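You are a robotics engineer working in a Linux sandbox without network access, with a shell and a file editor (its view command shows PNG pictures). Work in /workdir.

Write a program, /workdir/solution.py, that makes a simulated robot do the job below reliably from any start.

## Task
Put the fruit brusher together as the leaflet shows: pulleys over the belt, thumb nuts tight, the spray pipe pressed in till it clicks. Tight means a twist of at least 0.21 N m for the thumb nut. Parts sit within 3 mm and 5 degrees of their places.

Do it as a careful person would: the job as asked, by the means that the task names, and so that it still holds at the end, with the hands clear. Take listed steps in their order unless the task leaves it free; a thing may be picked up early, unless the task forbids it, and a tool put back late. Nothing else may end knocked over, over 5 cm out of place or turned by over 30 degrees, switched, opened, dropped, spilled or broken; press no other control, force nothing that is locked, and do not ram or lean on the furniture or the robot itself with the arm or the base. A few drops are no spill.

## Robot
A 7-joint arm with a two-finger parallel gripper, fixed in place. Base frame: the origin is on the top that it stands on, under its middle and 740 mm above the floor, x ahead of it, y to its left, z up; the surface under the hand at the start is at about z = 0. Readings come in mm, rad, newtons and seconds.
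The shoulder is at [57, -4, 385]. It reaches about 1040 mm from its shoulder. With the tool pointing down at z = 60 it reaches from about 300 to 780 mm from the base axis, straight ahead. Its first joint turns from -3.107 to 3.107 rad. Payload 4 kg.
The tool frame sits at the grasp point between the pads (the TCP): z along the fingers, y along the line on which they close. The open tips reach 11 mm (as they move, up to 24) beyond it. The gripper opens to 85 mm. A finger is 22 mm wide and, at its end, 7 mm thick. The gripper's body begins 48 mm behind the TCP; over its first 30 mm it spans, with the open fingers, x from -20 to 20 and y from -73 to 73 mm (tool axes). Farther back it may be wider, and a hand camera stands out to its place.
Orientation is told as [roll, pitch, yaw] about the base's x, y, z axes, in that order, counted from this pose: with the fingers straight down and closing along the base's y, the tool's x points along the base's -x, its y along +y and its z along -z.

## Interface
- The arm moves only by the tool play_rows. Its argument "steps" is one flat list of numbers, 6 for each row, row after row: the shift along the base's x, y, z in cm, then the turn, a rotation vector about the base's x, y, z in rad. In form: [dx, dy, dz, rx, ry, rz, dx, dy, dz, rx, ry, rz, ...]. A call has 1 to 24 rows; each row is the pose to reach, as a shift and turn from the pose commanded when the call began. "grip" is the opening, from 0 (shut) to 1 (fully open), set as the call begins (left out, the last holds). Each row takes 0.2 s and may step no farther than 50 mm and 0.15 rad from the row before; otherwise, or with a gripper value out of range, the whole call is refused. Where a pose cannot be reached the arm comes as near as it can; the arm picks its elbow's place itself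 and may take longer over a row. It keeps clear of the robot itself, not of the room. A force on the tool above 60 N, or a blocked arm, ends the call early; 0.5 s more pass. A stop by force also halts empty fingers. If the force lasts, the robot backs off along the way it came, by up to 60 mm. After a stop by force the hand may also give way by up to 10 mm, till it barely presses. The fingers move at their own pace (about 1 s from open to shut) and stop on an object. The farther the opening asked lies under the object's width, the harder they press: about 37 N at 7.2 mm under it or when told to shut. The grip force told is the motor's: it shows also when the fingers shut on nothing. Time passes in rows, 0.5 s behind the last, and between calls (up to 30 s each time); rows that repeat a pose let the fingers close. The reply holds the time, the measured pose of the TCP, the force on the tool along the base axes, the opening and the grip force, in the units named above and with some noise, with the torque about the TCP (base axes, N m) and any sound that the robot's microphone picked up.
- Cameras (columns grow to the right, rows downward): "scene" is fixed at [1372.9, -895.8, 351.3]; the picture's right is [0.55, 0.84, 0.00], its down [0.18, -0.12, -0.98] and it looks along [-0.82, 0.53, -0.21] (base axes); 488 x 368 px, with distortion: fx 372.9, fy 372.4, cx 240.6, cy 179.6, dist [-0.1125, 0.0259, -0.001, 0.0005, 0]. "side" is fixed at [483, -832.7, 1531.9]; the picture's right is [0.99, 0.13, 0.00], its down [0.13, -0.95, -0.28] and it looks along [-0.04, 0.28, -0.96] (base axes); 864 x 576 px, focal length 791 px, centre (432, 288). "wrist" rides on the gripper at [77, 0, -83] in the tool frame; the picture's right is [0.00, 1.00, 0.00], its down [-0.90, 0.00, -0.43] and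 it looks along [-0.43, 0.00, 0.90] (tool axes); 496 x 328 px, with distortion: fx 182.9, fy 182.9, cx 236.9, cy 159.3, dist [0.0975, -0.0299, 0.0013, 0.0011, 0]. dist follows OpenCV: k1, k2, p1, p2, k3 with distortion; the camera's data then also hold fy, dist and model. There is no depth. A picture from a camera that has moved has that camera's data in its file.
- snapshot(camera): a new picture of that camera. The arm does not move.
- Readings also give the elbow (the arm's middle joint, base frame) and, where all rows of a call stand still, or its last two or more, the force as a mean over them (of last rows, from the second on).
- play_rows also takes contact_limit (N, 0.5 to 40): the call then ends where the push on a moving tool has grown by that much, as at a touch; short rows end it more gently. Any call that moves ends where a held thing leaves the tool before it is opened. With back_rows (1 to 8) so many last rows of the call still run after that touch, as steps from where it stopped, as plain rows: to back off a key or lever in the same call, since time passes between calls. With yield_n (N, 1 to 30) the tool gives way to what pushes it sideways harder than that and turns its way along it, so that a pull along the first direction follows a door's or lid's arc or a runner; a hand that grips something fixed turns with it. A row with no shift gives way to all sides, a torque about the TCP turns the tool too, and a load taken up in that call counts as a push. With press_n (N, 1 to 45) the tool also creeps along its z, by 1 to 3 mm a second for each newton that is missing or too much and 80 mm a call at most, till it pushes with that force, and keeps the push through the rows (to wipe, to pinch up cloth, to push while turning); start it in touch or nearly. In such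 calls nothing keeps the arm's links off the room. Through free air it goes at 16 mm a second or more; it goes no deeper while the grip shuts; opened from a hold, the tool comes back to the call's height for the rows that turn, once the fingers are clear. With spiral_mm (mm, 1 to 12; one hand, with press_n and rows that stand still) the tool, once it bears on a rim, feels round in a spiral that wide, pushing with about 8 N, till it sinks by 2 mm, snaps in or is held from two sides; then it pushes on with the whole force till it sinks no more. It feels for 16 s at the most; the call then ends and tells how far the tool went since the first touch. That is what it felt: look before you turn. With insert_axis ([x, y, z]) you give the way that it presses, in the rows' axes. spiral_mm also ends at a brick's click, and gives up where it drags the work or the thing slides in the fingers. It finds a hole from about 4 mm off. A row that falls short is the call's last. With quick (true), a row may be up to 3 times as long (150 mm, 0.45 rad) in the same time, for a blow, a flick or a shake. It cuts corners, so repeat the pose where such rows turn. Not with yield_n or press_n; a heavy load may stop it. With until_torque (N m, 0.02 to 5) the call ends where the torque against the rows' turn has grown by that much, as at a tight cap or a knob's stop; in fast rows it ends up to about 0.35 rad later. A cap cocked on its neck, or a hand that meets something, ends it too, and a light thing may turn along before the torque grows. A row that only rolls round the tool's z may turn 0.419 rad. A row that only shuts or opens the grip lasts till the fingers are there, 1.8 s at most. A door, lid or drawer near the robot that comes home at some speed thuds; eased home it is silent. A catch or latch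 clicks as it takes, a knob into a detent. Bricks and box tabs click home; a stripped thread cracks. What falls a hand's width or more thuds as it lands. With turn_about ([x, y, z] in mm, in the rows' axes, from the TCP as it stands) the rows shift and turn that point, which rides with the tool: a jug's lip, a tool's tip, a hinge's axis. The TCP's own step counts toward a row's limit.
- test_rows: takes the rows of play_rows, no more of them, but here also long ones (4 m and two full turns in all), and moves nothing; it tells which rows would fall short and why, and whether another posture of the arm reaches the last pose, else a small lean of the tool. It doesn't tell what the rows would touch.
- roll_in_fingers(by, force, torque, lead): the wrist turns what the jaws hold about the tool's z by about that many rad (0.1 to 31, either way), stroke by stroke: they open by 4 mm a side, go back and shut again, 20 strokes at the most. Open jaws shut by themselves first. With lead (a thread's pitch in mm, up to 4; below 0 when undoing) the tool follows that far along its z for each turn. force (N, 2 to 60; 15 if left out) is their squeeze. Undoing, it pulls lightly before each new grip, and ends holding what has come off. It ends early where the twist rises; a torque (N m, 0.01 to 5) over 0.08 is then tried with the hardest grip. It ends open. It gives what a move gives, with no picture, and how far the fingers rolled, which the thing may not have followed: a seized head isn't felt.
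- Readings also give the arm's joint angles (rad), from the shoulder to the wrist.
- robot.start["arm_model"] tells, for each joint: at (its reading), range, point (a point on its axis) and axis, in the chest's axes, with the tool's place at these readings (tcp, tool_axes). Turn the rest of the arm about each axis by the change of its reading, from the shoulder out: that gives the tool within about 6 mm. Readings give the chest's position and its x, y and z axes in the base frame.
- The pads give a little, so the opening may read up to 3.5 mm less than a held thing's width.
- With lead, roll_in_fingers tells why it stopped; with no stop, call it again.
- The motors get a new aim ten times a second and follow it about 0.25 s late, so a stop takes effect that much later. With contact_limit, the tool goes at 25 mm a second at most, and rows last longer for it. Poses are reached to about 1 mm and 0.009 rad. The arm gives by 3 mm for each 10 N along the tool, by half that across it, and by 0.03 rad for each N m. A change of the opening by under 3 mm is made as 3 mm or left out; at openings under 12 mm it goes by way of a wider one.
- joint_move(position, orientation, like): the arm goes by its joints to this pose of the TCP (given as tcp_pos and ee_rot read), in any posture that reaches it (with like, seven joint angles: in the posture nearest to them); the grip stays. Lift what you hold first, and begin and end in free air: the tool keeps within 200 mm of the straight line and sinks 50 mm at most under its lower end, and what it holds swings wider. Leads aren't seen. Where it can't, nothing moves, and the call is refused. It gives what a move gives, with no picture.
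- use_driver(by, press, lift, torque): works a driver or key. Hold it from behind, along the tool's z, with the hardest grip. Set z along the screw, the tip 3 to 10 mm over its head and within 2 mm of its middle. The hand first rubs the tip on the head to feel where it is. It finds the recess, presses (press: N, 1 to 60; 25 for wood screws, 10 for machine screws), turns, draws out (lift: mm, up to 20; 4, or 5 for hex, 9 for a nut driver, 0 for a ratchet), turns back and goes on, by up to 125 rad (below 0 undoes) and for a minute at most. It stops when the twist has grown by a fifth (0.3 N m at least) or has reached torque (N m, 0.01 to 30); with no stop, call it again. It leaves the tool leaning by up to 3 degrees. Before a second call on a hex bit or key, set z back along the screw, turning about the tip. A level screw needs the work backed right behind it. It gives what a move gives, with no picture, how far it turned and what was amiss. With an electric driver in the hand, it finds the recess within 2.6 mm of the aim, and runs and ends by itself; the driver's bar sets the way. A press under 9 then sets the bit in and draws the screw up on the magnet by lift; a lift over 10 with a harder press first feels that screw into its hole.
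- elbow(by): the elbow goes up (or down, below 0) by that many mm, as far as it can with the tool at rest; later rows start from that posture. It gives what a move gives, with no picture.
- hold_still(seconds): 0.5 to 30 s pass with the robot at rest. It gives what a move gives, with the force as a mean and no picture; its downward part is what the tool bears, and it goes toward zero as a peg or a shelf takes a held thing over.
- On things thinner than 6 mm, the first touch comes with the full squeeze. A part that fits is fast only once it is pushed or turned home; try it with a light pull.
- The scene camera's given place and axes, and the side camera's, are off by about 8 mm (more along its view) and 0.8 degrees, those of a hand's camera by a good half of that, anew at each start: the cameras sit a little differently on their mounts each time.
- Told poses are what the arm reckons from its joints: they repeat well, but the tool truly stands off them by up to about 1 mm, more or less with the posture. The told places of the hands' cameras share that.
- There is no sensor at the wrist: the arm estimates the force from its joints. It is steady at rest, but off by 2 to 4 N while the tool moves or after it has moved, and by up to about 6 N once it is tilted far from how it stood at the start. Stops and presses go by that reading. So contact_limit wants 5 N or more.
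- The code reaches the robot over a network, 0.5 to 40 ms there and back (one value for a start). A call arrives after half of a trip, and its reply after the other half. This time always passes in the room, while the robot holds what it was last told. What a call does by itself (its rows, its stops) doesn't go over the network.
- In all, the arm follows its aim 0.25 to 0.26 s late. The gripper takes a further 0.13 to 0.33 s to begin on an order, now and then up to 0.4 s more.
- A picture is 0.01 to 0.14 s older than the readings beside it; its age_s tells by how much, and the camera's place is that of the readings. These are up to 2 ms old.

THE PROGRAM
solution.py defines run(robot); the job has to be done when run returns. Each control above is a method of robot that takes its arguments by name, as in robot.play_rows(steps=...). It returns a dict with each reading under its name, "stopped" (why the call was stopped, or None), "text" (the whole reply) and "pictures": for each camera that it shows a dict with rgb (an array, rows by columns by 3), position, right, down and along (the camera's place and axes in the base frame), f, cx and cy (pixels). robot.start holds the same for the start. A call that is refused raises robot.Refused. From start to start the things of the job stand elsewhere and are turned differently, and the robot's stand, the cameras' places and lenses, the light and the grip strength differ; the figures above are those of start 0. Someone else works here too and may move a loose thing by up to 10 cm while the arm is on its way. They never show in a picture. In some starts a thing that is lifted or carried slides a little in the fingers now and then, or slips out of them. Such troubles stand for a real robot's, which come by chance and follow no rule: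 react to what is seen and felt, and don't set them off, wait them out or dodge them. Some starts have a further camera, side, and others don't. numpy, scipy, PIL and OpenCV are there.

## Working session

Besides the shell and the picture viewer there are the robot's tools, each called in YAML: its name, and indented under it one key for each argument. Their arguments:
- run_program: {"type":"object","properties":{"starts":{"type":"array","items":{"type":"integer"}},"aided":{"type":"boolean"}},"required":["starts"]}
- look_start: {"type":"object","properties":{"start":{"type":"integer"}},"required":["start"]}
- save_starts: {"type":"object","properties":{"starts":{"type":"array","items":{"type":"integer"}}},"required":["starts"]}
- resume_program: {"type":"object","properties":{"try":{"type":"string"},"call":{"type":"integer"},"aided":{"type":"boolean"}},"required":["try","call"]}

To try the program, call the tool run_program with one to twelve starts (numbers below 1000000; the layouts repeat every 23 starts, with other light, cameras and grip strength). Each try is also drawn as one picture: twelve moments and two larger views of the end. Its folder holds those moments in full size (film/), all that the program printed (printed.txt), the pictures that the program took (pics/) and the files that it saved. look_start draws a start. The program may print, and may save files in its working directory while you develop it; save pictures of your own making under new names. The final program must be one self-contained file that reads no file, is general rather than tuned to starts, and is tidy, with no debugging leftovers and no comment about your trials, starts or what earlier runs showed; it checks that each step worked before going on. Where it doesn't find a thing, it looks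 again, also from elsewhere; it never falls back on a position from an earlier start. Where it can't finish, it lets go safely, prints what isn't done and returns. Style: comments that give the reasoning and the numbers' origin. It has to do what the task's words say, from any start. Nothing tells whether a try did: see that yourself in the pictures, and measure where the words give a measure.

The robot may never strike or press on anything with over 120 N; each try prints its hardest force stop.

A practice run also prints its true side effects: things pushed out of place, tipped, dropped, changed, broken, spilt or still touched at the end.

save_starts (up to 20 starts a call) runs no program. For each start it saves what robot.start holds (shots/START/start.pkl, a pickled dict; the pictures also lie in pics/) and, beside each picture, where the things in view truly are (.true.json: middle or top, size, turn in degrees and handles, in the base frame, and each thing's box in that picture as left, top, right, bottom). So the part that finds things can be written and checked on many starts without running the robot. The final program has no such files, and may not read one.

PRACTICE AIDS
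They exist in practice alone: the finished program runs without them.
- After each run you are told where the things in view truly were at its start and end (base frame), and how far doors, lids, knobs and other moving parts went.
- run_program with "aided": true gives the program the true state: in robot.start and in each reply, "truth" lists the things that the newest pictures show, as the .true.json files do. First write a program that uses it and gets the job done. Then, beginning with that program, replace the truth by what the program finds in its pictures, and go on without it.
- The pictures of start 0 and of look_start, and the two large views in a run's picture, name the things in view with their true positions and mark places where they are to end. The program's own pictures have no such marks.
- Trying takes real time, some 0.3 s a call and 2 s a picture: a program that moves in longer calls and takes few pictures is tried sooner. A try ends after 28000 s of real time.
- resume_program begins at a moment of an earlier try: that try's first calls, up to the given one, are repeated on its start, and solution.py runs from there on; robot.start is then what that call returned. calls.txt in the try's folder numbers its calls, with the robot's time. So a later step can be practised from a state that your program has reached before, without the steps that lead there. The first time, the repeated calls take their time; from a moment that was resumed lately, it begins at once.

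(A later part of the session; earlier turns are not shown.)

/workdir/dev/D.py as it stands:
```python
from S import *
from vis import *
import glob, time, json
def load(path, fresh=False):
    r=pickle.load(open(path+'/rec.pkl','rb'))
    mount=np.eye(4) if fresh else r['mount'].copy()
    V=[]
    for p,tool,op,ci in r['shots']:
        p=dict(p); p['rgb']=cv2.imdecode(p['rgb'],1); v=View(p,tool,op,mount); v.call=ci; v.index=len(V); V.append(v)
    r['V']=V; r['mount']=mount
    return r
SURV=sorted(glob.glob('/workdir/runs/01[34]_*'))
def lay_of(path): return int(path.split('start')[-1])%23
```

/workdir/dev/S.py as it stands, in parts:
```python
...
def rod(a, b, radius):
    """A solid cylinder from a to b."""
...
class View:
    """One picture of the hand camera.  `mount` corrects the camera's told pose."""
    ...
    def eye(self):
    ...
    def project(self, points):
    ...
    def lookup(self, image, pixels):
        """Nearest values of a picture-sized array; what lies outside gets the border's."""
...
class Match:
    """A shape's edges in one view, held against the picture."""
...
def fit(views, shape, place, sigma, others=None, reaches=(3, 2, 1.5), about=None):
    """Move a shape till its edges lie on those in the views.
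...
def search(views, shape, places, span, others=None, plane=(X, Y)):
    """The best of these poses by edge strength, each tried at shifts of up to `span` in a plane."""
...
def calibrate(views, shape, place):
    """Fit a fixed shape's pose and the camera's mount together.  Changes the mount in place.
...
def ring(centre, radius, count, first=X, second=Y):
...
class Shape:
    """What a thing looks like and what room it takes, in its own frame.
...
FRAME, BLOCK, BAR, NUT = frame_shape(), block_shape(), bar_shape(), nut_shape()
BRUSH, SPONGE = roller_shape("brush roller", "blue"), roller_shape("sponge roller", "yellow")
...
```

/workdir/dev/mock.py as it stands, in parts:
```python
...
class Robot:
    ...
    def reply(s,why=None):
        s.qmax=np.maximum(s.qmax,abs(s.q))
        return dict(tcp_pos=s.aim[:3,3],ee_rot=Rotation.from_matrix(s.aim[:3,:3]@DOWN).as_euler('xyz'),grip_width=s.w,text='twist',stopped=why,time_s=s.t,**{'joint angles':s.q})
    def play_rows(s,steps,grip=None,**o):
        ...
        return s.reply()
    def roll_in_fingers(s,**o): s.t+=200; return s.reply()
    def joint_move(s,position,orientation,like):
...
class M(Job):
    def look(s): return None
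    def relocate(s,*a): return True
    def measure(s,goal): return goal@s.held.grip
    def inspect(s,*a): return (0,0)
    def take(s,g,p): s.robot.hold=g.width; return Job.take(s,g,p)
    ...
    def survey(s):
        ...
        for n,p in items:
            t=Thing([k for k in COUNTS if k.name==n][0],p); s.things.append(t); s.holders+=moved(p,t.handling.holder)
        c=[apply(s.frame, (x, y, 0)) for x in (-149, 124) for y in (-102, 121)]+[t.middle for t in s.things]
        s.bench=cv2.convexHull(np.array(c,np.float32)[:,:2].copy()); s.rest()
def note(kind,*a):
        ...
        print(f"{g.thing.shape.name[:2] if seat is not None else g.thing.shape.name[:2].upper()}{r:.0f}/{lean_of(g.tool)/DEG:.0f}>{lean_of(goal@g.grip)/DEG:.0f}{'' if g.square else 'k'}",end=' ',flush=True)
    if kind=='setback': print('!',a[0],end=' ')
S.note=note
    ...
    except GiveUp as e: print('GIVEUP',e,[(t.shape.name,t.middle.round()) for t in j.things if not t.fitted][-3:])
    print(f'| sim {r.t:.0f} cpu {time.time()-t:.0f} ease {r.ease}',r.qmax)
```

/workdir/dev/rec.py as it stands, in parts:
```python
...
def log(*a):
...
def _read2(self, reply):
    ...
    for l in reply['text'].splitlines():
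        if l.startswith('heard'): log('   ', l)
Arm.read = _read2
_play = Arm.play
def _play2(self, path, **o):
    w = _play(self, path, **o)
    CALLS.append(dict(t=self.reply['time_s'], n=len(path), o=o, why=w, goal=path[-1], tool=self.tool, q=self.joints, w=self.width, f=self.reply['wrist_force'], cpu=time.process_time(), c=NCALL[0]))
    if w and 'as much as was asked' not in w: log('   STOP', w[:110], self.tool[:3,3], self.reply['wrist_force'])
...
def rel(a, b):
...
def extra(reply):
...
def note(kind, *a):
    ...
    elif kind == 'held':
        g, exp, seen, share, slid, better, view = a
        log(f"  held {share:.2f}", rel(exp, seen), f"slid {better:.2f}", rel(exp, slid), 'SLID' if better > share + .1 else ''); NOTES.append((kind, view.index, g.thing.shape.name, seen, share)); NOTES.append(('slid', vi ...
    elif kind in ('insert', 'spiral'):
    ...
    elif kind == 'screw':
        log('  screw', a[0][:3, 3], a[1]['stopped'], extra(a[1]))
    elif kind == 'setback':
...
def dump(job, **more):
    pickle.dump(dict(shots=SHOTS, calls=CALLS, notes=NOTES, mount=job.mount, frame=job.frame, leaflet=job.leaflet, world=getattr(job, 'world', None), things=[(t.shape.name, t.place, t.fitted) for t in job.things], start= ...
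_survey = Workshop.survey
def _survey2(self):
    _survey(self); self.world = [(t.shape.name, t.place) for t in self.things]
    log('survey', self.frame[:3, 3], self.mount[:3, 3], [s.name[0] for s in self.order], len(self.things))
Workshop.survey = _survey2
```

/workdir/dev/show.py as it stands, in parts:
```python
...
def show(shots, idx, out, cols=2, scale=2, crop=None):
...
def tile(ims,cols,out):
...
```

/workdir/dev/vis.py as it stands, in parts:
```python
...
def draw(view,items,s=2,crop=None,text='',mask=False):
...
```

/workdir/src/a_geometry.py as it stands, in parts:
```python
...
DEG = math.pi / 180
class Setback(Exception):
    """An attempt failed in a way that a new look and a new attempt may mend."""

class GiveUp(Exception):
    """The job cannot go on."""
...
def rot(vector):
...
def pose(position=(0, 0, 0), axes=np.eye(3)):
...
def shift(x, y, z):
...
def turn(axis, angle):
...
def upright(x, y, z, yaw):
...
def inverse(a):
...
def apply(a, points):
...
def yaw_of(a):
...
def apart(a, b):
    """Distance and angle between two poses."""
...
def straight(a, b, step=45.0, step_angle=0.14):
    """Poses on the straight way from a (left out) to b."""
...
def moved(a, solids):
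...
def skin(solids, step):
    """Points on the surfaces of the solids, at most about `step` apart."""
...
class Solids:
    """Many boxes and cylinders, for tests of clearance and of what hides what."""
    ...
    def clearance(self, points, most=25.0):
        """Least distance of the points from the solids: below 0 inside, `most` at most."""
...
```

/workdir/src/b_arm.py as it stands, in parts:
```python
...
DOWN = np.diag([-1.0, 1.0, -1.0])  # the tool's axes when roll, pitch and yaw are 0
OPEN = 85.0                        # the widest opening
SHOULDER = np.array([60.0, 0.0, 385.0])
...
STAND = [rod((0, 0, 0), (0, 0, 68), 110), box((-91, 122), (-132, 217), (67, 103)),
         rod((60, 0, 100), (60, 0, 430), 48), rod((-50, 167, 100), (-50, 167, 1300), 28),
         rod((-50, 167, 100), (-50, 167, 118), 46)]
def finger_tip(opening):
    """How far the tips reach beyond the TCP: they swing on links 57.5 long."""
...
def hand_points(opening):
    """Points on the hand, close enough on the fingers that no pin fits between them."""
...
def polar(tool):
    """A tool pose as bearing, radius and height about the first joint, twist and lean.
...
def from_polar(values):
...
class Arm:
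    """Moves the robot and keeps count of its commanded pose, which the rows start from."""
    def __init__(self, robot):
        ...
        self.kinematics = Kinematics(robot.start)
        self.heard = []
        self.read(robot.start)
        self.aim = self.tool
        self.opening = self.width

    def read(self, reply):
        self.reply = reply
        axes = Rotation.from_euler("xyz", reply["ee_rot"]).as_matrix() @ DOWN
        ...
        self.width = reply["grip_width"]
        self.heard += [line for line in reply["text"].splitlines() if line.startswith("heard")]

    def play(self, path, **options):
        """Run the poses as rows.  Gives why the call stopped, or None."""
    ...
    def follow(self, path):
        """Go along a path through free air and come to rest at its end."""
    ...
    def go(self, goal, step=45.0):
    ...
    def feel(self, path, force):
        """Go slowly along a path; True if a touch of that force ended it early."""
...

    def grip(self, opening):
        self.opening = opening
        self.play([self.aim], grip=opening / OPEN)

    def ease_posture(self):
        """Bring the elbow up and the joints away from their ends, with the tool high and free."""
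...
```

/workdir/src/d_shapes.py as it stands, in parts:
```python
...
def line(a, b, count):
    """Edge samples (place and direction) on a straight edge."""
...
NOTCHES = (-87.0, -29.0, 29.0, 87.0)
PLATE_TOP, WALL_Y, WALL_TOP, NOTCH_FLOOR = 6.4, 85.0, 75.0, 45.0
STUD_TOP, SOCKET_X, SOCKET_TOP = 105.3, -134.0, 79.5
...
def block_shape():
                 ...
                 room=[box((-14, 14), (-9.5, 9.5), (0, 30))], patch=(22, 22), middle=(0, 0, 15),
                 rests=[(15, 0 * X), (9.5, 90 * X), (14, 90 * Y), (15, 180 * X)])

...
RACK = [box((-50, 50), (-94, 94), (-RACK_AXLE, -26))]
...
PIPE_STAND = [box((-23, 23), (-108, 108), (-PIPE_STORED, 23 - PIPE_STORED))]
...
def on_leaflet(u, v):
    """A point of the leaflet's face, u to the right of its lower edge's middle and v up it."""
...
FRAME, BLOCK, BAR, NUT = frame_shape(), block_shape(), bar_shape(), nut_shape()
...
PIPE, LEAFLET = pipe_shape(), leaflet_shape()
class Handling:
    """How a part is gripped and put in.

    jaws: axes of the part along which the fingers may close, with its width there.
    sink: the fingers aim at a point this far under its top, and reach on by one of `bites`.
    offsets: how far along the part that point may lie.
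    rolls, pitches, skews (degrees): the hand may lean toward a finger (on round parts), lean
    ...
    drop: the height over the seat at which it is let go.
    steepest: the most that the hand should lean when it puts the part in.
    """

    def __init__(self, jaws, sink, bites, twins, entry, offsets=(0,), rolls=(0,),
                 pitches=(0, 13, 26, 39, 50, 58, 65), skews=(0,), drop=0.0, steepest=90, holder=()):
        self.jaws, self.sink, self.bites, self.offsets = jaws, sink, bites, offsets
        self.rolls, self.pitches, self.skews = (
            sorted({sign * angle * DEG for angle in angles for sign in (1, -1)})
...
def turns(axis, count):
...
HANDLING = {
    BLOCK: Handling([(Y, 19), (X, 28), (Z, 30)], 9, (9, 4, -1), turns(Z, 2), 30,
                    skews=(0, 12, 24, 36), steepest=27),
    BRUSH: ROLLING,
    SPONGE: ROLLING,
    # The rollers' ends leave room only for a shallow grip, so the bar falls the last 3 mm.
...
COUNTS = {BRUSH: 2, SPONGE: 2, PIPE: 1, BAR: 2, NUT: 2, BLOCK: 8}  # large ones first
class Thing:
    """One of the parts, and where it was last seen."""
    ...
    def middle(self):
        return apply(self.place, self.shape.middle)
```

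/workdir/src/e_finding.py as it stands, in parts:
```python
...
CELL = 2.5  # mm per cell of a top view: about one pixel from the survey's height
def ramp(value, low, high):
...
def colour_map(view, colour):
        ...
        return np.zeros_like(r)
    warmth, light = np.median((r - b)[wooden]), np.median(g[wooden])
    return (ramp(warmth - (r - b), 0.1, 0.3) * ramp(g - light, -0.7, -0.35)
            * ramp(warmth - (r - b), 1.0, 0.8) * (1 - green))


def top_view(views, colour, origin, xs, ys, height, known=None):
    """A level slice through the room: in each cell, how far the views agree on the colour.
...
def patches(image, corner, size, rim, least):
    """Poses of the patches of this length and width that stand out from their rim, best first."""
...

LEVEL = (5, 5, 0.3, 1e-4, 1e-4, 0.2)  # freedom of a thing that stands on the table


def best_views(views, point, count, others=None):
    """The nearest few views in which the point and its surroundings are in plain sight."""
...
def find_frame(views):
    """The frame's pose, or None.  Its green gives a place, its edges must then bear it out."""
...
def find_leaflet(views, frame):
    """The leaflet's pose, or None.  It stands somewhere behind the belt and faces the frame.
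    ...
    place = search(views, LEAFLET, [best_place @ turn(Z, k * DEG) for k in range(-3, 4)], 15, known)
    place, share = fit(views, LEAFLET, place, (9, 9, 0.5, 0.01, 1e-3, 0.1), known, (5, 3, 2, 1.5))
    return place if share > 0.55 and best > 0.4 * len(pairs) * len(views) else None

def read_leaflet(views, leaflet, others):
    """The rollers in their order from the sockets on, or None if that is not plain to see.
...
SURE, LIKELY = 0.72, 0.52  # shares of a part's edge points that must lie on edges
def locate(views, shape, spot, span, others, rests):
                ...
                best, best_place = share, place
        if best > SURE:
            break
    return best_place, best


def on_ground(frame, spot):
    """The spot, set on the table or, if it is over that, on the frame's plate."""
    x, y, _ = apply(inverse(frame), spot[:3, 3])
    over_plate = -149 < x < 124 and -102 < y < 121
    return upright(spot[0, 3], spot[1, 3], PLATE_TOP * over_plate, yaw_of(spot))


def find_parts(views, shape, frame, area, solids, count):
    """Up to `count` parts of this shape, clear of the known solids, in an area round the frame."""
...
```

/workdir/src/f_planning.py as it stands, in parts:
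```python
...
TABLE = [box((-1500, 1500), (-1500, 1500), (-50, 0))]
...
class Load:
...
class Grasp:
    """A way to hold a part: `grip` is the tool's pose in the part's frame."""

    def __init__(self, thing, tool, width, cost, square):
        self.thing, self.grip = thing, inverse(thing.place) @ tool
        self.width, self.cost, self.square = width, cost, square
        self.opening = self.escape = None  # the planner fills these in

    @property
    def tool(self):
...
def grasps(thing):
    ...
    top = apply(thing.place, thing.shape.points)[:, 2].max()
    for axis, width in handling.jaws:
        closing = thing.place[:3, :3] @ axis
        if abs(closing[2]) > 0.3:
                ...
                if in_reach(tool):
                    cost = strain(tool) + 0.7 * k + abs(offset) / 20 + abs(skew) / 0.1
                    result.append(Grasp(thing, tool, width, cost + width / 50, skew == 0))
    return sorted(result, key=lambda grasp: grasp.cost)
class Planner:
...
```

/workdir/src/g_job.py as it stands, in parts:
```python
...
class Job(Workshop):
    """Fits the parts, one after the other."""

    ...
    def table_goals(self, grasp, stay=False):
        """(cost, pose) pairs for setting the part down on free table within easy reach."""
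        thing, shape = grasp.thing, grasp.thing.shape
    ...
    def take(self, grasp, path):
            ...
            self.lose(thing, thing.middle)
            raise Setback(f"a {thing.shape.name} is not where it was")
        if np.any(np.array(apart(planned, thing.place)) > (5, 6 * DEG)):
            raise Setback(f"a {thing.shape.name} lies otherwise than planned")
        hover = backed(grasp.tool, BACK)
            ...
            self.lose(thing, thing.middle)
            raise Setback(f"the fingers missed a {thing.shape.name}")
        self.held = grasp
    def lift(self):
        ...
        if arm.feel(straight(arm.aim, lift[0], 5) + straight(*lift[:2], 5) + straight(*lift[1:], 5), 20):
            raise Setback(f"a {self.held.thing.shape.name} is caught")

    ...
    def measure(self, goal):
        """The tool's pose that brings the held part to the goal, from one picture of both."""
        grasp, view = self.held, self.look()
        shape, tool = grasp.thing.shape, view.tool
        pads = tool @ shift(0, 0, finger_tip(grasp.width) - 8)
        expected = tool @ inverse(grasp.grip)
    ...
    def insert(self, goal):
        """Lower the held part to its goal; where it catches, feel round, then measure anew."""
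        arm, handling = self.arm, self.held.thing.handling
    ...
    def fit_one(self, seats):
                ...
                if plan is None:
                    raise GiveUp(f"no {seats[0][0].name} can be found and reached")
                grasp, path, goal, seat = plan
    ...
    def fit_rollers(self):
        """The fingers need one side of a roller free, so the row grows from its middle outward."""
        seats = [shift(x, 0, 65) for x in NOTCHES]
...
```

```bash
cd /workdir; grep -n -B8 -A12 "up -1" runs/015_start1/log.txt | cut -c1-170 | head -40
```

```text
56-241s c148 v39   reloc bearing block 0.86 [ 0.2  0.4 -0.1 -0.  -0.  -0.1]
57-241s c148 v39 PLAN bearing block at [669.8 236.7  14.9] up 1 r654 lean 0>0 w19/37  to [-29. -85.  45.] q3 -0.1
58-245s c151 v40   reloc bearing block 0.90 [-0.4  0.   0.2  0.  -0.  -0.1]
59-257s c157 v41   held 0.87 [-0.1  0.1  0.1  0.   0.1  0. ] slid 0.90 [-0.   0.2  0.4  0.5  0.9 -0. ] 
60-257s c157 v41   frame 0.90 [-0.1 -0.   0.   0.  -0.  -0. ]
61-261s c159 v41   insert 0 [0.  0.7 0.3] [-1.0, 0.3, 3.5] 
62-264s c162 v42   frame 0.93 [-0.1 -0.2 -0.   0.  -0.  -0. ]
63-264s c162 v42   inspect 0.98 [ 0.6  0.5  0.9  0.1  0.2 -0.8]
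64:264s c162 v42 PLAN bearing block at [851.5  42.   15.1] up -1 r787 lean 26>26 w19/37  to ('table', array([669.3, 236.6,  30. ])) q3 -0.2
65-270s c165 v43   reloc bearing block 0.81 [ 0.4  0.2  0.  -0.   0.  -0.1]
66-284s c174 v44   reloc bearing block 0.77 [  0.4   0.3  29.9 180.    0.4  -0. ]
67-284s c174 v44 PLAN bearing block at [669.3 237.1  15.1] up 1 r654 lean 0>0 w19/37  to [-87. -85.  45.] q3 0.6
68-287s c177 v45   reloc bearing block 0.87 [-0.5  0.1  0.1  0.   0.  -0. ]
69-298s c183 v46   held 0.92 [-0.4  0.1 -0.3 -0.  -0.2 -0. ] slid 0.91 [-0.3  0.1 -0.2 -0.1 -0.5 -0. ] 
70-298s c183 v46   frame 0.96 [-0.2 -0.2  0.3 -0.  -0.1 -0. ]
71-302s c185 v46   insert 0 [0.6 0.3 0.5] [-1.6, 1.4, 4.2] 
72-305s c188 v47   frame 0.93 [-0.1  0.   0.1 -0.  -0.  -0. ]
73-305s c188 v47   inspect 0.93 [-0.5 -0.1  1.1 -0.3 -0.8 -0.3]
74-305s c188 v47 PLAN sponge roller at [ 294.5 -194.7   32.8] up 1 r305 lean 0>0 w52/70  to [29.  0. 65.] q3 -0.1
75-310s c191 v48   reloc sponge roller 0.81 [-0.4  0.4 -0.1 -0.   0.  -0.2]
76-322s c197 v49   held 0.82 [-0.3 -1.   0.3  0.4  0.   0.3] slid 0.62 [-0.1 -0.6  1.   1.4 -0.   0.1] 
```

```bash
cd /workdir/dev; cat > t8.py <<'E'
from D import *
r=load('/workdir/runs/015_start1'); V=r['V']
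ims=[]
for k,i,n,p,s in r['notes']:
    if n=='bearing block' and (i in (43,44,45,47) or p[2,2]<0):
        print(k,i,p[:3,3],p[2,2].round(),s)
        ims.append(draw(V[i],[(BLOCK,p,None)],s=6,crop=32,text=str(i))); 
        m=V[i].project(p[:3,3]).round().astype(int); ims.append(cv2.resize(np.clip(V[i].rgb,0,255).astype(np.uint8)[max(m[1]-32,0):m[1]+32,m[0]-32:m[0]+32,::-1],(384,384),interpolation=2))
tile(ims[:12],4,'../v/a.png')
E
python t8.py
```

```text
relocate 37 [851.5   41.97  30.07] -1.0 0.8088888888888889
relocate 43 [851.37  42.38  30.07] -1.0 0.8088888888888889
relocate 44 [669.3  237.15   0.1 ] 1.0 0.7692307692307693
relocate 45 [669.49 236.71   0.16] 1.0 0.8736842105263158
inspect 47 [561.35 -32.96  46.02] 1.0 0.9325842696629213
```

View /workdir/v/a.png

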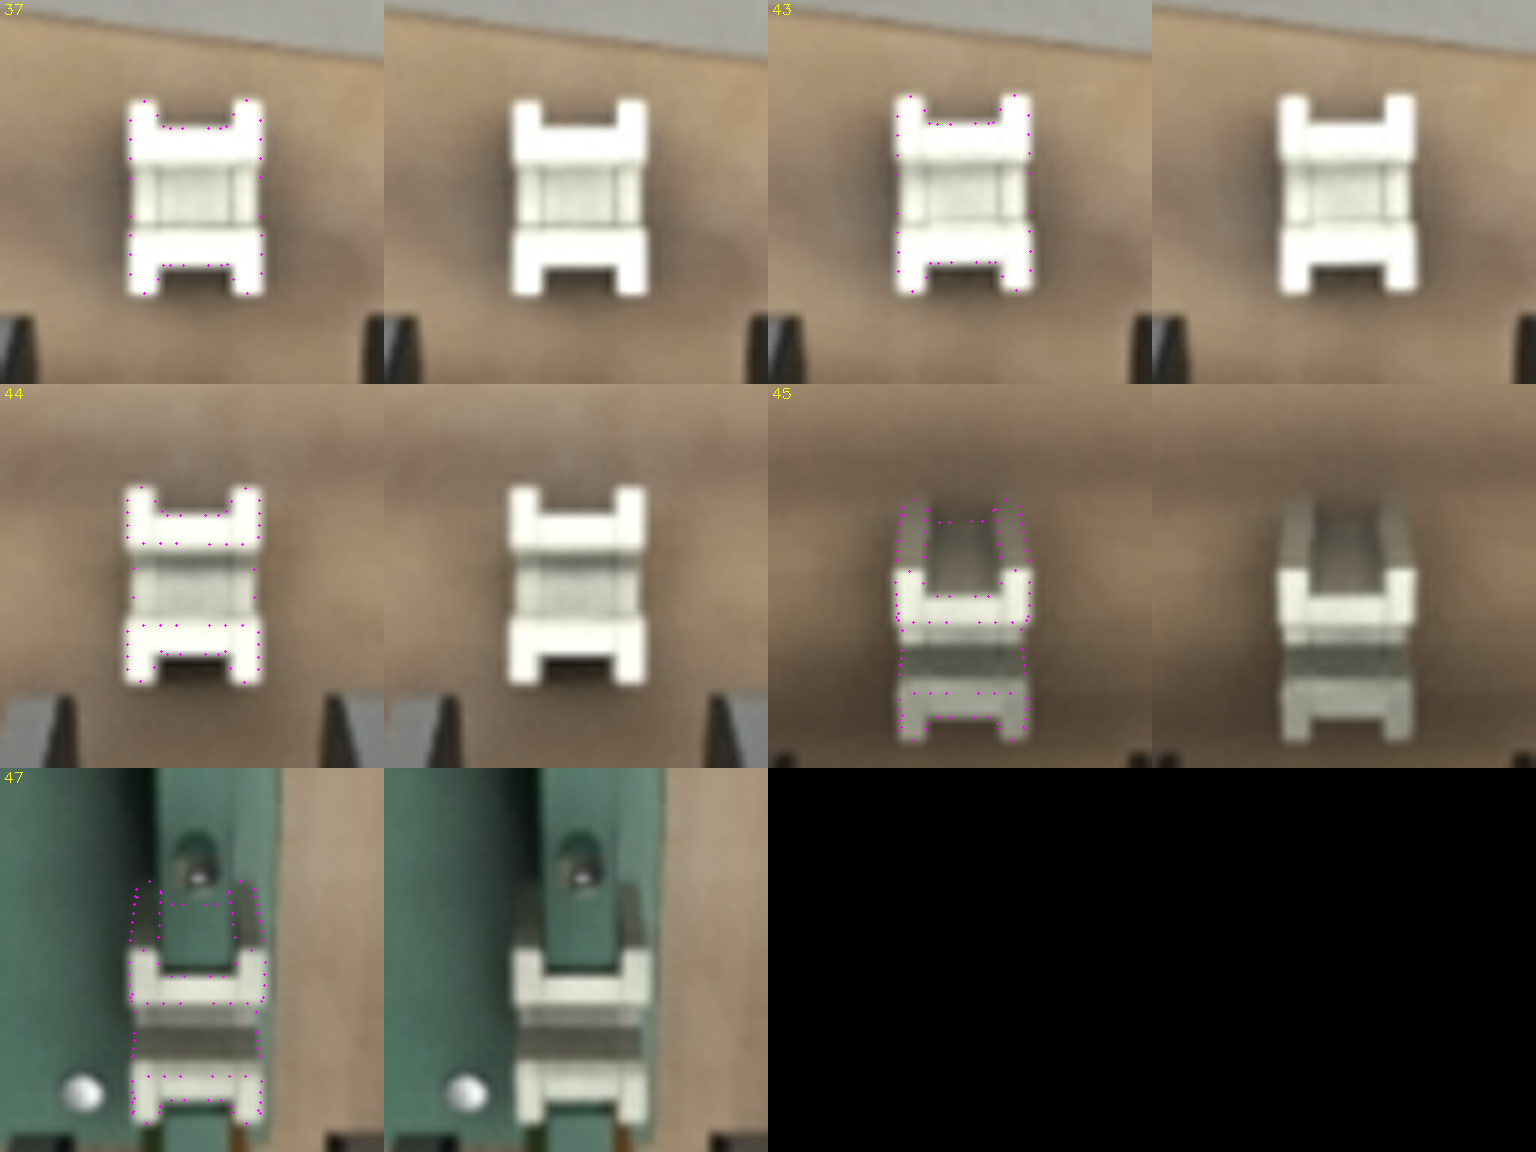

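```bash
cd /workdir; for s in 1 9 18; do grep -A3 -E "PLAN (brush|sponge|clamp).*to \[" runs/015_start$s/log.txt | grep held | cut -c1-130; done; cd dev;  cat > t8.py <<'E'
from D import *
ims=[]
for s in (1,9,18):
  r=load(f'/workdir/runs/015_start{s}'); V=r['V']; N=r['notes']
  for a,b in zip(N,N[1:]):
    if a[0]=='held' and 'brush' in a[2]:
        ims.append(draw(V[a[1]],[(BRUSH,a[3],None),(BRUSH,b[3],None)],s=1.3,text=f'{s} {a[1]} {a[4]:.2f} {b[4]:.2f}'))
tile(ims,3,'../v/a.png')
E
python t8.py
```

```text
322s c197 v49   held 0.82 [-0.3 -1.   0.3  0.4  0.   0.3] slid 0.62 [-0.1 -0.6  1.   1.4 -0.   0.1] 
343s c211 v52   held 0.68 [-0.   0.3 -0.4  0.   0.  -0.1] slid 0.53 [ 0.   0.1  2.   3.9  0.1 -0.1] 
365s c225 v55   held 0.69 [-0.4 -0.1 -0.8  1.  -0.  -0.1] slid 0.81 [-0.3 -7.9 -0.8  0.1  0.  -0.2] SLID
396s c240 v58   held 0.85 [ 0.2 -0.6  0.2  0.3 -0.  -0.3] slid 0.87 [ 0.2 -0.5  0.5  0.7  0.2 -0.2] 
421s c256 v61   held 0.97 [ 0.3  0.1  0.7 -0.  -0.1 -0.2] slid 0.95 [ 0.5  0.1  0.9 -0.  -0.2 -0.2] 
465s c283 v66   held 0.95 [-0.4 -0.   0.8 -0.  -0.2 -0. ] slid 0.97 [-0.3 -0.   0.9 -0.  -0.3 -0. ] 
283s c170 v43   held 0.91 [-0.9 -0.1  0.2 -0.2  0.  -0.2] slid 0.69 [-0.6  0.7 -0.5  1.4 -0.   0.1] 
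305s c184 v46   held 0.80 [-1.3 -0.1 -0.5  0.7  0.  -0.2] slid 0.64 [-0.9  0.3 -5.   1.7 -0.  -0.1] 
329s c198 v49   held 0.76 [-0.1 -0.5 -0.1  0.2 -0.   0. ] slid 0.78 [-0.1 -0.9 -0.1  0.2  0.   0.1] 
352s c212 v52   held 0.69 [-1.4  0.2 -0.2  0.3  0.  -0.4] slid 0.71 [-3.2  1.3 -6.5  2.1 -0.2 -0.8] 
374s c226 v55   held 0.94 [ 0.7 -0.1  0.7 -0.   0.1  0.1] slid 0.94 [ 0.6 -0.1  0.8 -0.   0.1  0.1] 
396s c240 v58   held 0.92 [ 0.7 -0.1  0.6  0.  -0.   0.1] slid 0.92 [ 0.6 -0.1  0.7 -0.   0.   0.1] 
287s c180 v46   held 0.91 [ 0.2 -0.9  0.3  0.4  0.  -0.2] slid 0.88 [ 0.2 -0.8  0.4  0.6  0.1 -0.1] 
308s c194 v49   held 0.73 [-0.4  0.2 -0.5 -0.3 -0.  -0.2] slid 0.69 [-0.4 -1.3 -1.3  0.5  0.1 -0.2] 
329s c208 v52   held 0.60 [-0.5  0.   0.4  0.   0.  -0.2] slid 0.54 [-0.3 -0.7  2.6 -3.3  0.2  0.1] 
351s c222 v55   held 0.72 [ 0.7 -0.3  0.7  0.3 -0.   0.3] slid 0.84 [ 0.7 -2.2  0.9  0.5 -0.1  0.3] SLID
372s c236 v58   held 0.95 [ 0.2  0.1  0.5 -0.  -0.2 -0.2] slid 0.95 [ 1.   0.1  1.2 -0.  -0.2 -0.2] 
399s c251 v61   held 0.95 [-0.1 -0.1  0.6  0.   0.1 -0.2] slid 0.93 [-0.3 -0.1  0.9  0.   0.3 -0.2] 
```

View /workdir/v/a.png

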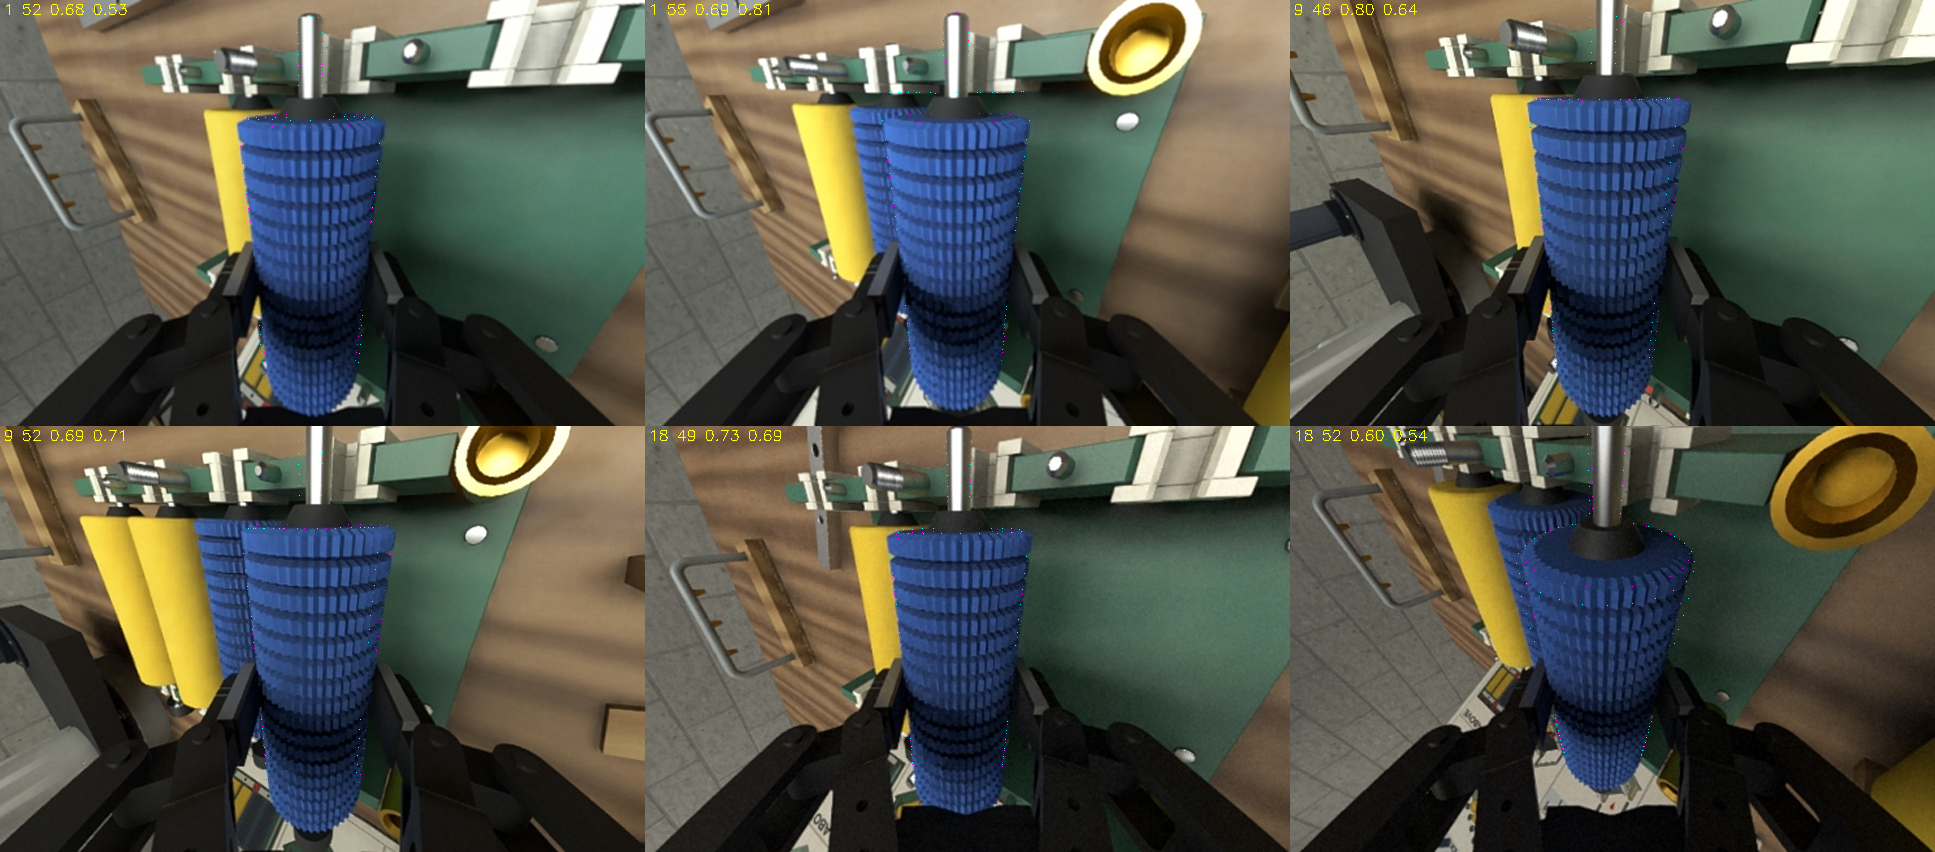

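```bash
cd /workdir/dev;  cat > t8.py <<'E'
from D import *
items=[]
for s in (1,9,18):
  r=load(f'/workdir/runs/015_start{s}'); V=r['V']; N=r['notes']
  for a in N:
    if a[0] in('held','inspect','relocate') and 'sponge' in a[2] and a[4]>.7: items.append((V[a[1]],a[3]))
print(len(items))
def score(y,rad):
    sh=Shape('x',SPONGE.solids[:1]+[rod(Y*-60,Y*60,1),rod(Y*-96,Y*102,4)]+[rod(Y*(y-np.sign(y)*3),Y*y,rad)],[ring(Y*y,rad,24,X,Z)])
    M=[Match(v,sh,p,None,1.5) for v,p in items]
    return sum((abs(m.offset)<.6).sum() for m in M)/sum(m.count for m in M)
for sg in (-1,1):
  print(np.array([[score(sg*y,rad) for rad in np.arange(6,11.1,.5)] for y in (72,73,74,75,76)]))
for y in (-94,-95,-96,-97,-98): print(y,np.array([score(y,rad) for rad in (2.5,3,3.5,4)]))
v,p=items[1]
tile([draw(v,[(SPONGE,p,None)],s=2) for v,p in items[1:3]],2,'../v/a.png')
E
python t8.py
```

```text
18
[[0.09 0.09 0.08 0.08 0.07 0.06 0.06 0.06 0.06 0.07 0.07]
 [0.05 0.05 0.05 0.06 0.07 0.09 0.11 0.13 0.16 0.18 0.17]
 [0.32 0.28 0.26 0.28 0.26 0.21 0.19 0.15 0.12 0.11 0.13]
 [0.27 0.27 0.25 0.22 0.21 0.21 0.23 0.22 0.21 0.23 0.22]
 [0.11 0.13 0.14 0.12 0.12 0.15 0.13 0.13 0.12 0.15 0.17]]
[[nan nan nan nan nan nan nan nan nan nan nan]
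 [nan nan nan nan nan nan nan nan nan nan nan]
 [nan nan nan nan nan nan nan nan nan nan nan]
 [nan nan nan nan nan nan nan nan nan nan nan]
 [nan nan nan nan nan nan nan nan nan nan nan]]
-94 [ nan  nan  nan 0.23]
-95 [nan nan nan 0.5]
-96 [0.37 0.37 0.45 0.31]
-97 [0.29 0.21 0.12 0.07]
-98 [0.06 0.06 0.04 0.04]/workdir/dev/t8.py:11: RuntimeWarning: invalid value encountered in scalar divide
  return sum((abs(m.offset)<.6).sum() for m in M)/sum(m.count for m in M)
```

```bash
cd /workdir; python - <<'E'
def sub(p, a, b, n=1):
    s=open(p).read(); assert s.count(a)>=1, (p,a); open(p,'w').write(s.replace(a,b) if n==0 else s.replace(a,b,n))
def between(p, a, b, new):
    s=open(p).read(); i=s.index(a); j=len(s) if b is None else s.index(b,i); open(p,'w').write(s[:i]+new+s[j:])

sub('src/a_geometry.py','''class GiveUp(Exception):''','''class Dropped(Setback):
    """The part has left the fingers."""


class NoWay(Setback):
    """No free path was found, and nothing has moved."""


class GiveUp(Exception):''')

p='src/b_arm.py'
sub(p,'''            if why:
                self.aim = self.tool
                return why''','''            if why:
                self.aim = self.tool
                if "left the tool" in why:
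                    raise Dropped(why)
                return why''')
sub(p,'''        self.heard += [line for line in reply["text"].splitlines() if line.startswith("heard")]''',
'''        self.heard += "".join(line for line in reply["text"].splitlines() if "heard" in line)''')
sub(p,'self.heard = []','self.heard = ""')
sub(p,'''    def grip(self, opening):
        self.opening = opening
        self.play([self.aim], grip=opening / OPEN)
''','''    def press(self, force, **options):
        """Push straight down with this force; the aim is then where the tool has got to."""
        self.play([self.aim] * 4, press_n=force, insert_axis=[0, 0, -1], **options)
        self.aim = self.tool

    def grip(self, opening):
        self.play([self.aim], grip=opening / OPEN)

    def roll(self, angle, **options):
        """Turn what is between the fingers, stroke by stroke.  True if its twist stopped that."""
        self.read(self.robot.roll_in_fingers(by=angle, **options))
        self.aim = self.tool
        return "twist" in (self.reply["stopped"] or "")
''')
sub(p,'''        self.aim = self.tool
        self.opening = self.width
''','''        self.aim = self.tool
''')

p='src/d_shapes.py'
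sub(p,'''rests=[(15, 0 * X), (9.5, 90 * X), (14, 90 * Y), (15, 180 * X)])''','''rests=[(15, 0 * X), (9.5, 90 * X), (14, 90 * Y)])''')
sub(p,'''    jaws: axes of the part along which the fingers may close, with its width there.
''','''    jaws: axes of the part along which the fingers may close, with its width there.
    other_jaws: the same for grips that will not do to put it in.
''')
sub(p,'''    def __init__(self, jaws, sink, bites, twins, entry, offsets=(0,), rolls=(0,),
                 pitches=(0, 13, 26, 39, 50, 58, 65), skews=(0,), drop=0.0, steepest=90, holder=()):
        self.jaws, self.sink, self.bites, self.offsets = jaws, sink, bites, offsets
''','''    def __init__(self, jaws, sink, bites, twins, entry, other_jaws=(), offsets=(0,), rolls=(0,),
                 pitches=(0, 13, 26, 39, 50, 58, 64, 70), skews=(0,), drop=0.0, steepest=180,
                 holder=()):
        self.jaws, self.other_jaws = jaws, list(other_jaws)
        self.sink, self.bites, self.offsets = sink, bites, offsets
''')
sub(p,'''    steepest: the most that the hand should lean when it puts the part in.
''','''    steepest: the most that the hand should lean when it puts the part in.
    holder: what the part is stored in, in the part's frame.
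''')
sub(p,'''    BLOCK: Handling([(Y, 19), (X, 28), (Z, 30)], 9, (9, 4, -1), turns(Z, 2), 30,
''','''    BLOCK: Handling([(Y, 19)], 9, (9, 4, -1), turns(Z, 2), 30, other_jaws=[(X, 28), (Z, 30)],
''')
sub(p,'''        return apply(self.place, self.shape.middle)
''','''        return apply(self.place, self.shape.middle)

    @property
    def core(self):
        """Points well inside the part, where nothing else can be."""
        shape = self.shape
        return apply(self.place, shape.middle + 0.8 * (shape.points - shape.middle))

    @property
    def stored(self):
        """Whether it lies as it does in its holder."""
        return bool(self.handling.holder) and abs(self.place[2, 3] - self.shape.rests[0][2, 3]) < 3
''')

p='src/e_finding.py'
sub(p,'''    warmth, light = np.median((r - b)[wooden]), np.median(g[wooden])
''','''    warmth, light = np.median((r - b)[wooden]), np.median(g[wooden])
    if colour == "wood":
        return ramp(np.abs(warmth - (r - b)), 0.25, 0.15)
''')
sub(p,'''def read_leaflet(''','''def find_table(views, frame, known):
    """The table's outline: the hull of all stretches of wood larger than a sheet of paper."""
    wood, corner = top_view(views, "wood", frame, (-800, 800), (-450, 550), 0, known)
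    wood = cv2.morphologyEx((wood > 0.6).astype(np.uint8), cv2.MORPH_OPEN, np.ones((9, 9)))
    _, labels = cv2.connectedComponents(wood)
    rows, columns = np.nonzero(wood * (np.bincount(labels.ravel())[labels] * CELL ** 2 > 200 ** 2))
    points = np.r_[apply(corner, CELL * np.c_[columns, rows, 0 * rows]), apply(frame, FRAME.points)]
    return cv2.convexHull(points[:, :2].astype(np.float32))


def inset(table, points):
    """How far inside the table's outline the outermost of these points is."""
    return min(cv2.pointPolygonTest(table, (float(x), float(y)), True) for x, y, _ in points)


def read_leaflet(''')
sub(p,'''        if best > SURE:
            break
    return best_place, best
''','''        if best > SURE:
            break
    if shape is BLOCK and best_place[2, 2] > 0.9 and not shows_slot(views, best_place):
        best_place = best_place @ shift(0, 0, 30) @ turn(X, math.pi)
    return best_place, best


def shows_slot(views, place):
    """A block's outline is the same upside down, but then its top has one even shade."""
    points = apply(place, [[(x, y, 30) for y in range(-4, 5, 2)] for x in range(-7, 8)])
    shades = [view.lookup(view.rgb, view.project(points)).mean((1, 2)) for view in views]
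    return any(np.ptp(shade) > 0.05 * shade.max() for shade in shades)
''')
between(p,'def find_parts(',None,'''def find_parts(views, shape, frame, table, area, known, count):
    """What may be `count` parts of this shape in an area round the frame, and some more.

    Gives pairs of a pose and the share of edges that bear it out, the best first.
    """
    found = []
    # One slice, just under the parts' tops, serves all the rests that are about as high.
    heights = [max(0.8 * apply(rest, shape.points)[:, 2].max(), rest[2, 3]) for rest in shape.rests]
    groups = [shape.rests] if np.ptp(heights) < 15 else [[rest] for rest in shape.rests]
    for rests, height in zip(groups, heights):
        image, corner = top_view(views, shape.colour, frame, *area, height, known)
        # Taking away what is much wider than the part rids the slice of the floor.
        width = round((shape.patch[1] + 30) / CELL)
        image = cv2.morphologyEx(image, cv2.MORPH_TOPHAT, np.ones((width, width)))
        spots = (on_ground(frame, patch) for patch in patches(image, corner, shape.patch, 8, 0.15))
        spots = (spot for spot in spots if inset(table, [spot[:3, 3]]) > -10
                 and known.clearance(apply(spot, [(0, 0, 12)])) > 3)
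        for spot in itertools.islice(spots, 2 * count + 6):
            near = best_views(views, spot[:3, 3] + height * Z, 3, known)
            if near and sum(share > SURE for _, share in found) < count + 2:
                place, share = locate(near, shape, spot, 10, known, rests)
                # One view alone cannot tell a part from a like patch at another depth.
                found.append((place, share if len(near) > 1 else min(share, LIKELY + 0.01)))
    return sorted((pair for pair in found if pair[1] > LIKELY), key=lambda pair: -pair[1])
''')

p='src/f_planning.py'
sub(p,'''    """A way to hold a part: `grip` is the tool's pose in the part's frame."""

    def __init__(self, thing, tool, width, cost, square):
        self.thing, self.grip = thing, inverse(thing.place) @ tool
        self.width, self.cost, self.square = width, cost, square
''','''    """A way to hold a part: `grip` is the tool's pose in the part's frame."""

    def __init__(self, thing, tool, width, cost, square, fitting):
        self.thing, self.grip = thing, inverse(thing.place) @ tool
        self.width, self.cost, self.square = width, cost, square
        self.fitting = fitting  # whether the part can be put in with it
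        self.slant = math.acos(np.clip(-self.grip[2, 2], -1, 1))
''')
sub(p,'''    for axis, width in handling.jaws:
''','''    for jaw, (axis, width) in enumerate(handling.jaws + handling.other_jaws):
''')
sub(p,'''                    cost = strain(tool) + 0.7 * k + abs(offset) / 20 + abs(skew) / 0.1
                    result.append(Grasp(thing, tool, width, cost + width / 50, skew == 0))''',
'''                    cost = strain(tool) + 0.7 * k + abs(offset) / 20 + abs(skew) / 0.1 + width / 50
                    fitting = skew == 0 and jaw < len(handling.jaws)
                    result.append(Grasp(thing, tool, width, cost, skew == 0, fitting))''')
s=open(p).read()
s+='''
    def plan_slide(self, start, joints, goal):
        """A grasp with which to slide the part level to the goal, and the path to it; or None."""
        places = straight(self.thing.place, goal, 20)
        for grasp in itertools.islice(filter(self.can_take, grasps(self.thing)), 40):
            way = [place @ grasp.grip for place in places]
            if self.clear(way, hand_points(round(grasp.width)), 5) and self.can_put(grasp, goal):
                path, lifted = self.reach_for(grasp, start, joints)
                way = [grasp.tool] + way + [backed(way[-1], BACK)]
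                if path and trace(self.kinematics, lifted, way, self.others) is not None:
                    return grasp, path
        return None


def stand_places(start, others, table):
    """Places to which the pipe's stand can slide without touching anything, the nearest first."""
    points = np.r_[PIPE.points[::3], skin(PIPE_STAND, 12)]
    corners = skin(PIPE_STAND, 300)
    room = min(others.clearance(apply(start, points)) - 0.5, 8)
    moves = itertools.product(range(-120, 121, 30), range(-210, 211, 30), range(-80, 81, 20))
    for x, y, angle in sorted(moves, key=lambda m: math.hypot(m[0], m[1], 1.5 * m[2]))[1:]:
        goal = start @ upright(x, y, 0, angle * DEG)
        if inset(table, apply(goal, corners)) > 15 and all(
                others.clearance(apply(place, points), 9) >= room
                for place in straight(start, goal, 10, 0.1)):
            yield goal
'''
open(p,'w').write(s)
E
cat > src/g_workshop.py <<'E'


# ------------------------------------------------------------------------- the workshop

# Where to look, in the frame's own frame: a ring of places about 250 apart, which is half of
# what one picture covers, so that each part shows in several.
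TABLE_AREA = (-640, 680), (-330, 330)
SURVEY = ((-200, 60), (-440, 60), (-440, -170), (-200, -190), (50, -190), (290, -170),
          (520, -150), (520, 90), (290, 110), (100, 150))


class Workshop:
    """Knows where everything is, and moves the camera to find out."""

    def __init__(self, robot):
        self.robot, self.arm = robot, Arm(robot)
        self.mount = np.eye(4)
        self.frame = self.leaflet = self.table = self.order = None
        self.things = []
        self.racked = []    # the poses of rollers in the rack; it stays when they are gone
        self.stand = None   # the pose of the pipe in its stand, likewise

    @property
    def holders(self):
        solids = [solid for place in self.racked for solid in moved(place, RACK)]
        return solids + ([] if self.stand is None else moved(self.stand, PIPE_STAND))

    def parts(self, *without):
        return [solid for thing in self.things if thing not in without
                for solid in moved(thing.place, thing.shape.room)]

    def scenery(self, *without):
        solids = STAND + self.parts(*without)
        for place, shape in ((self.frame, FRAME), (self.leaflet, LEAFLET)):
            if place is not None:
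                solids += moved(place, shape.room)
        return solids

    def background(self, shape, *without):
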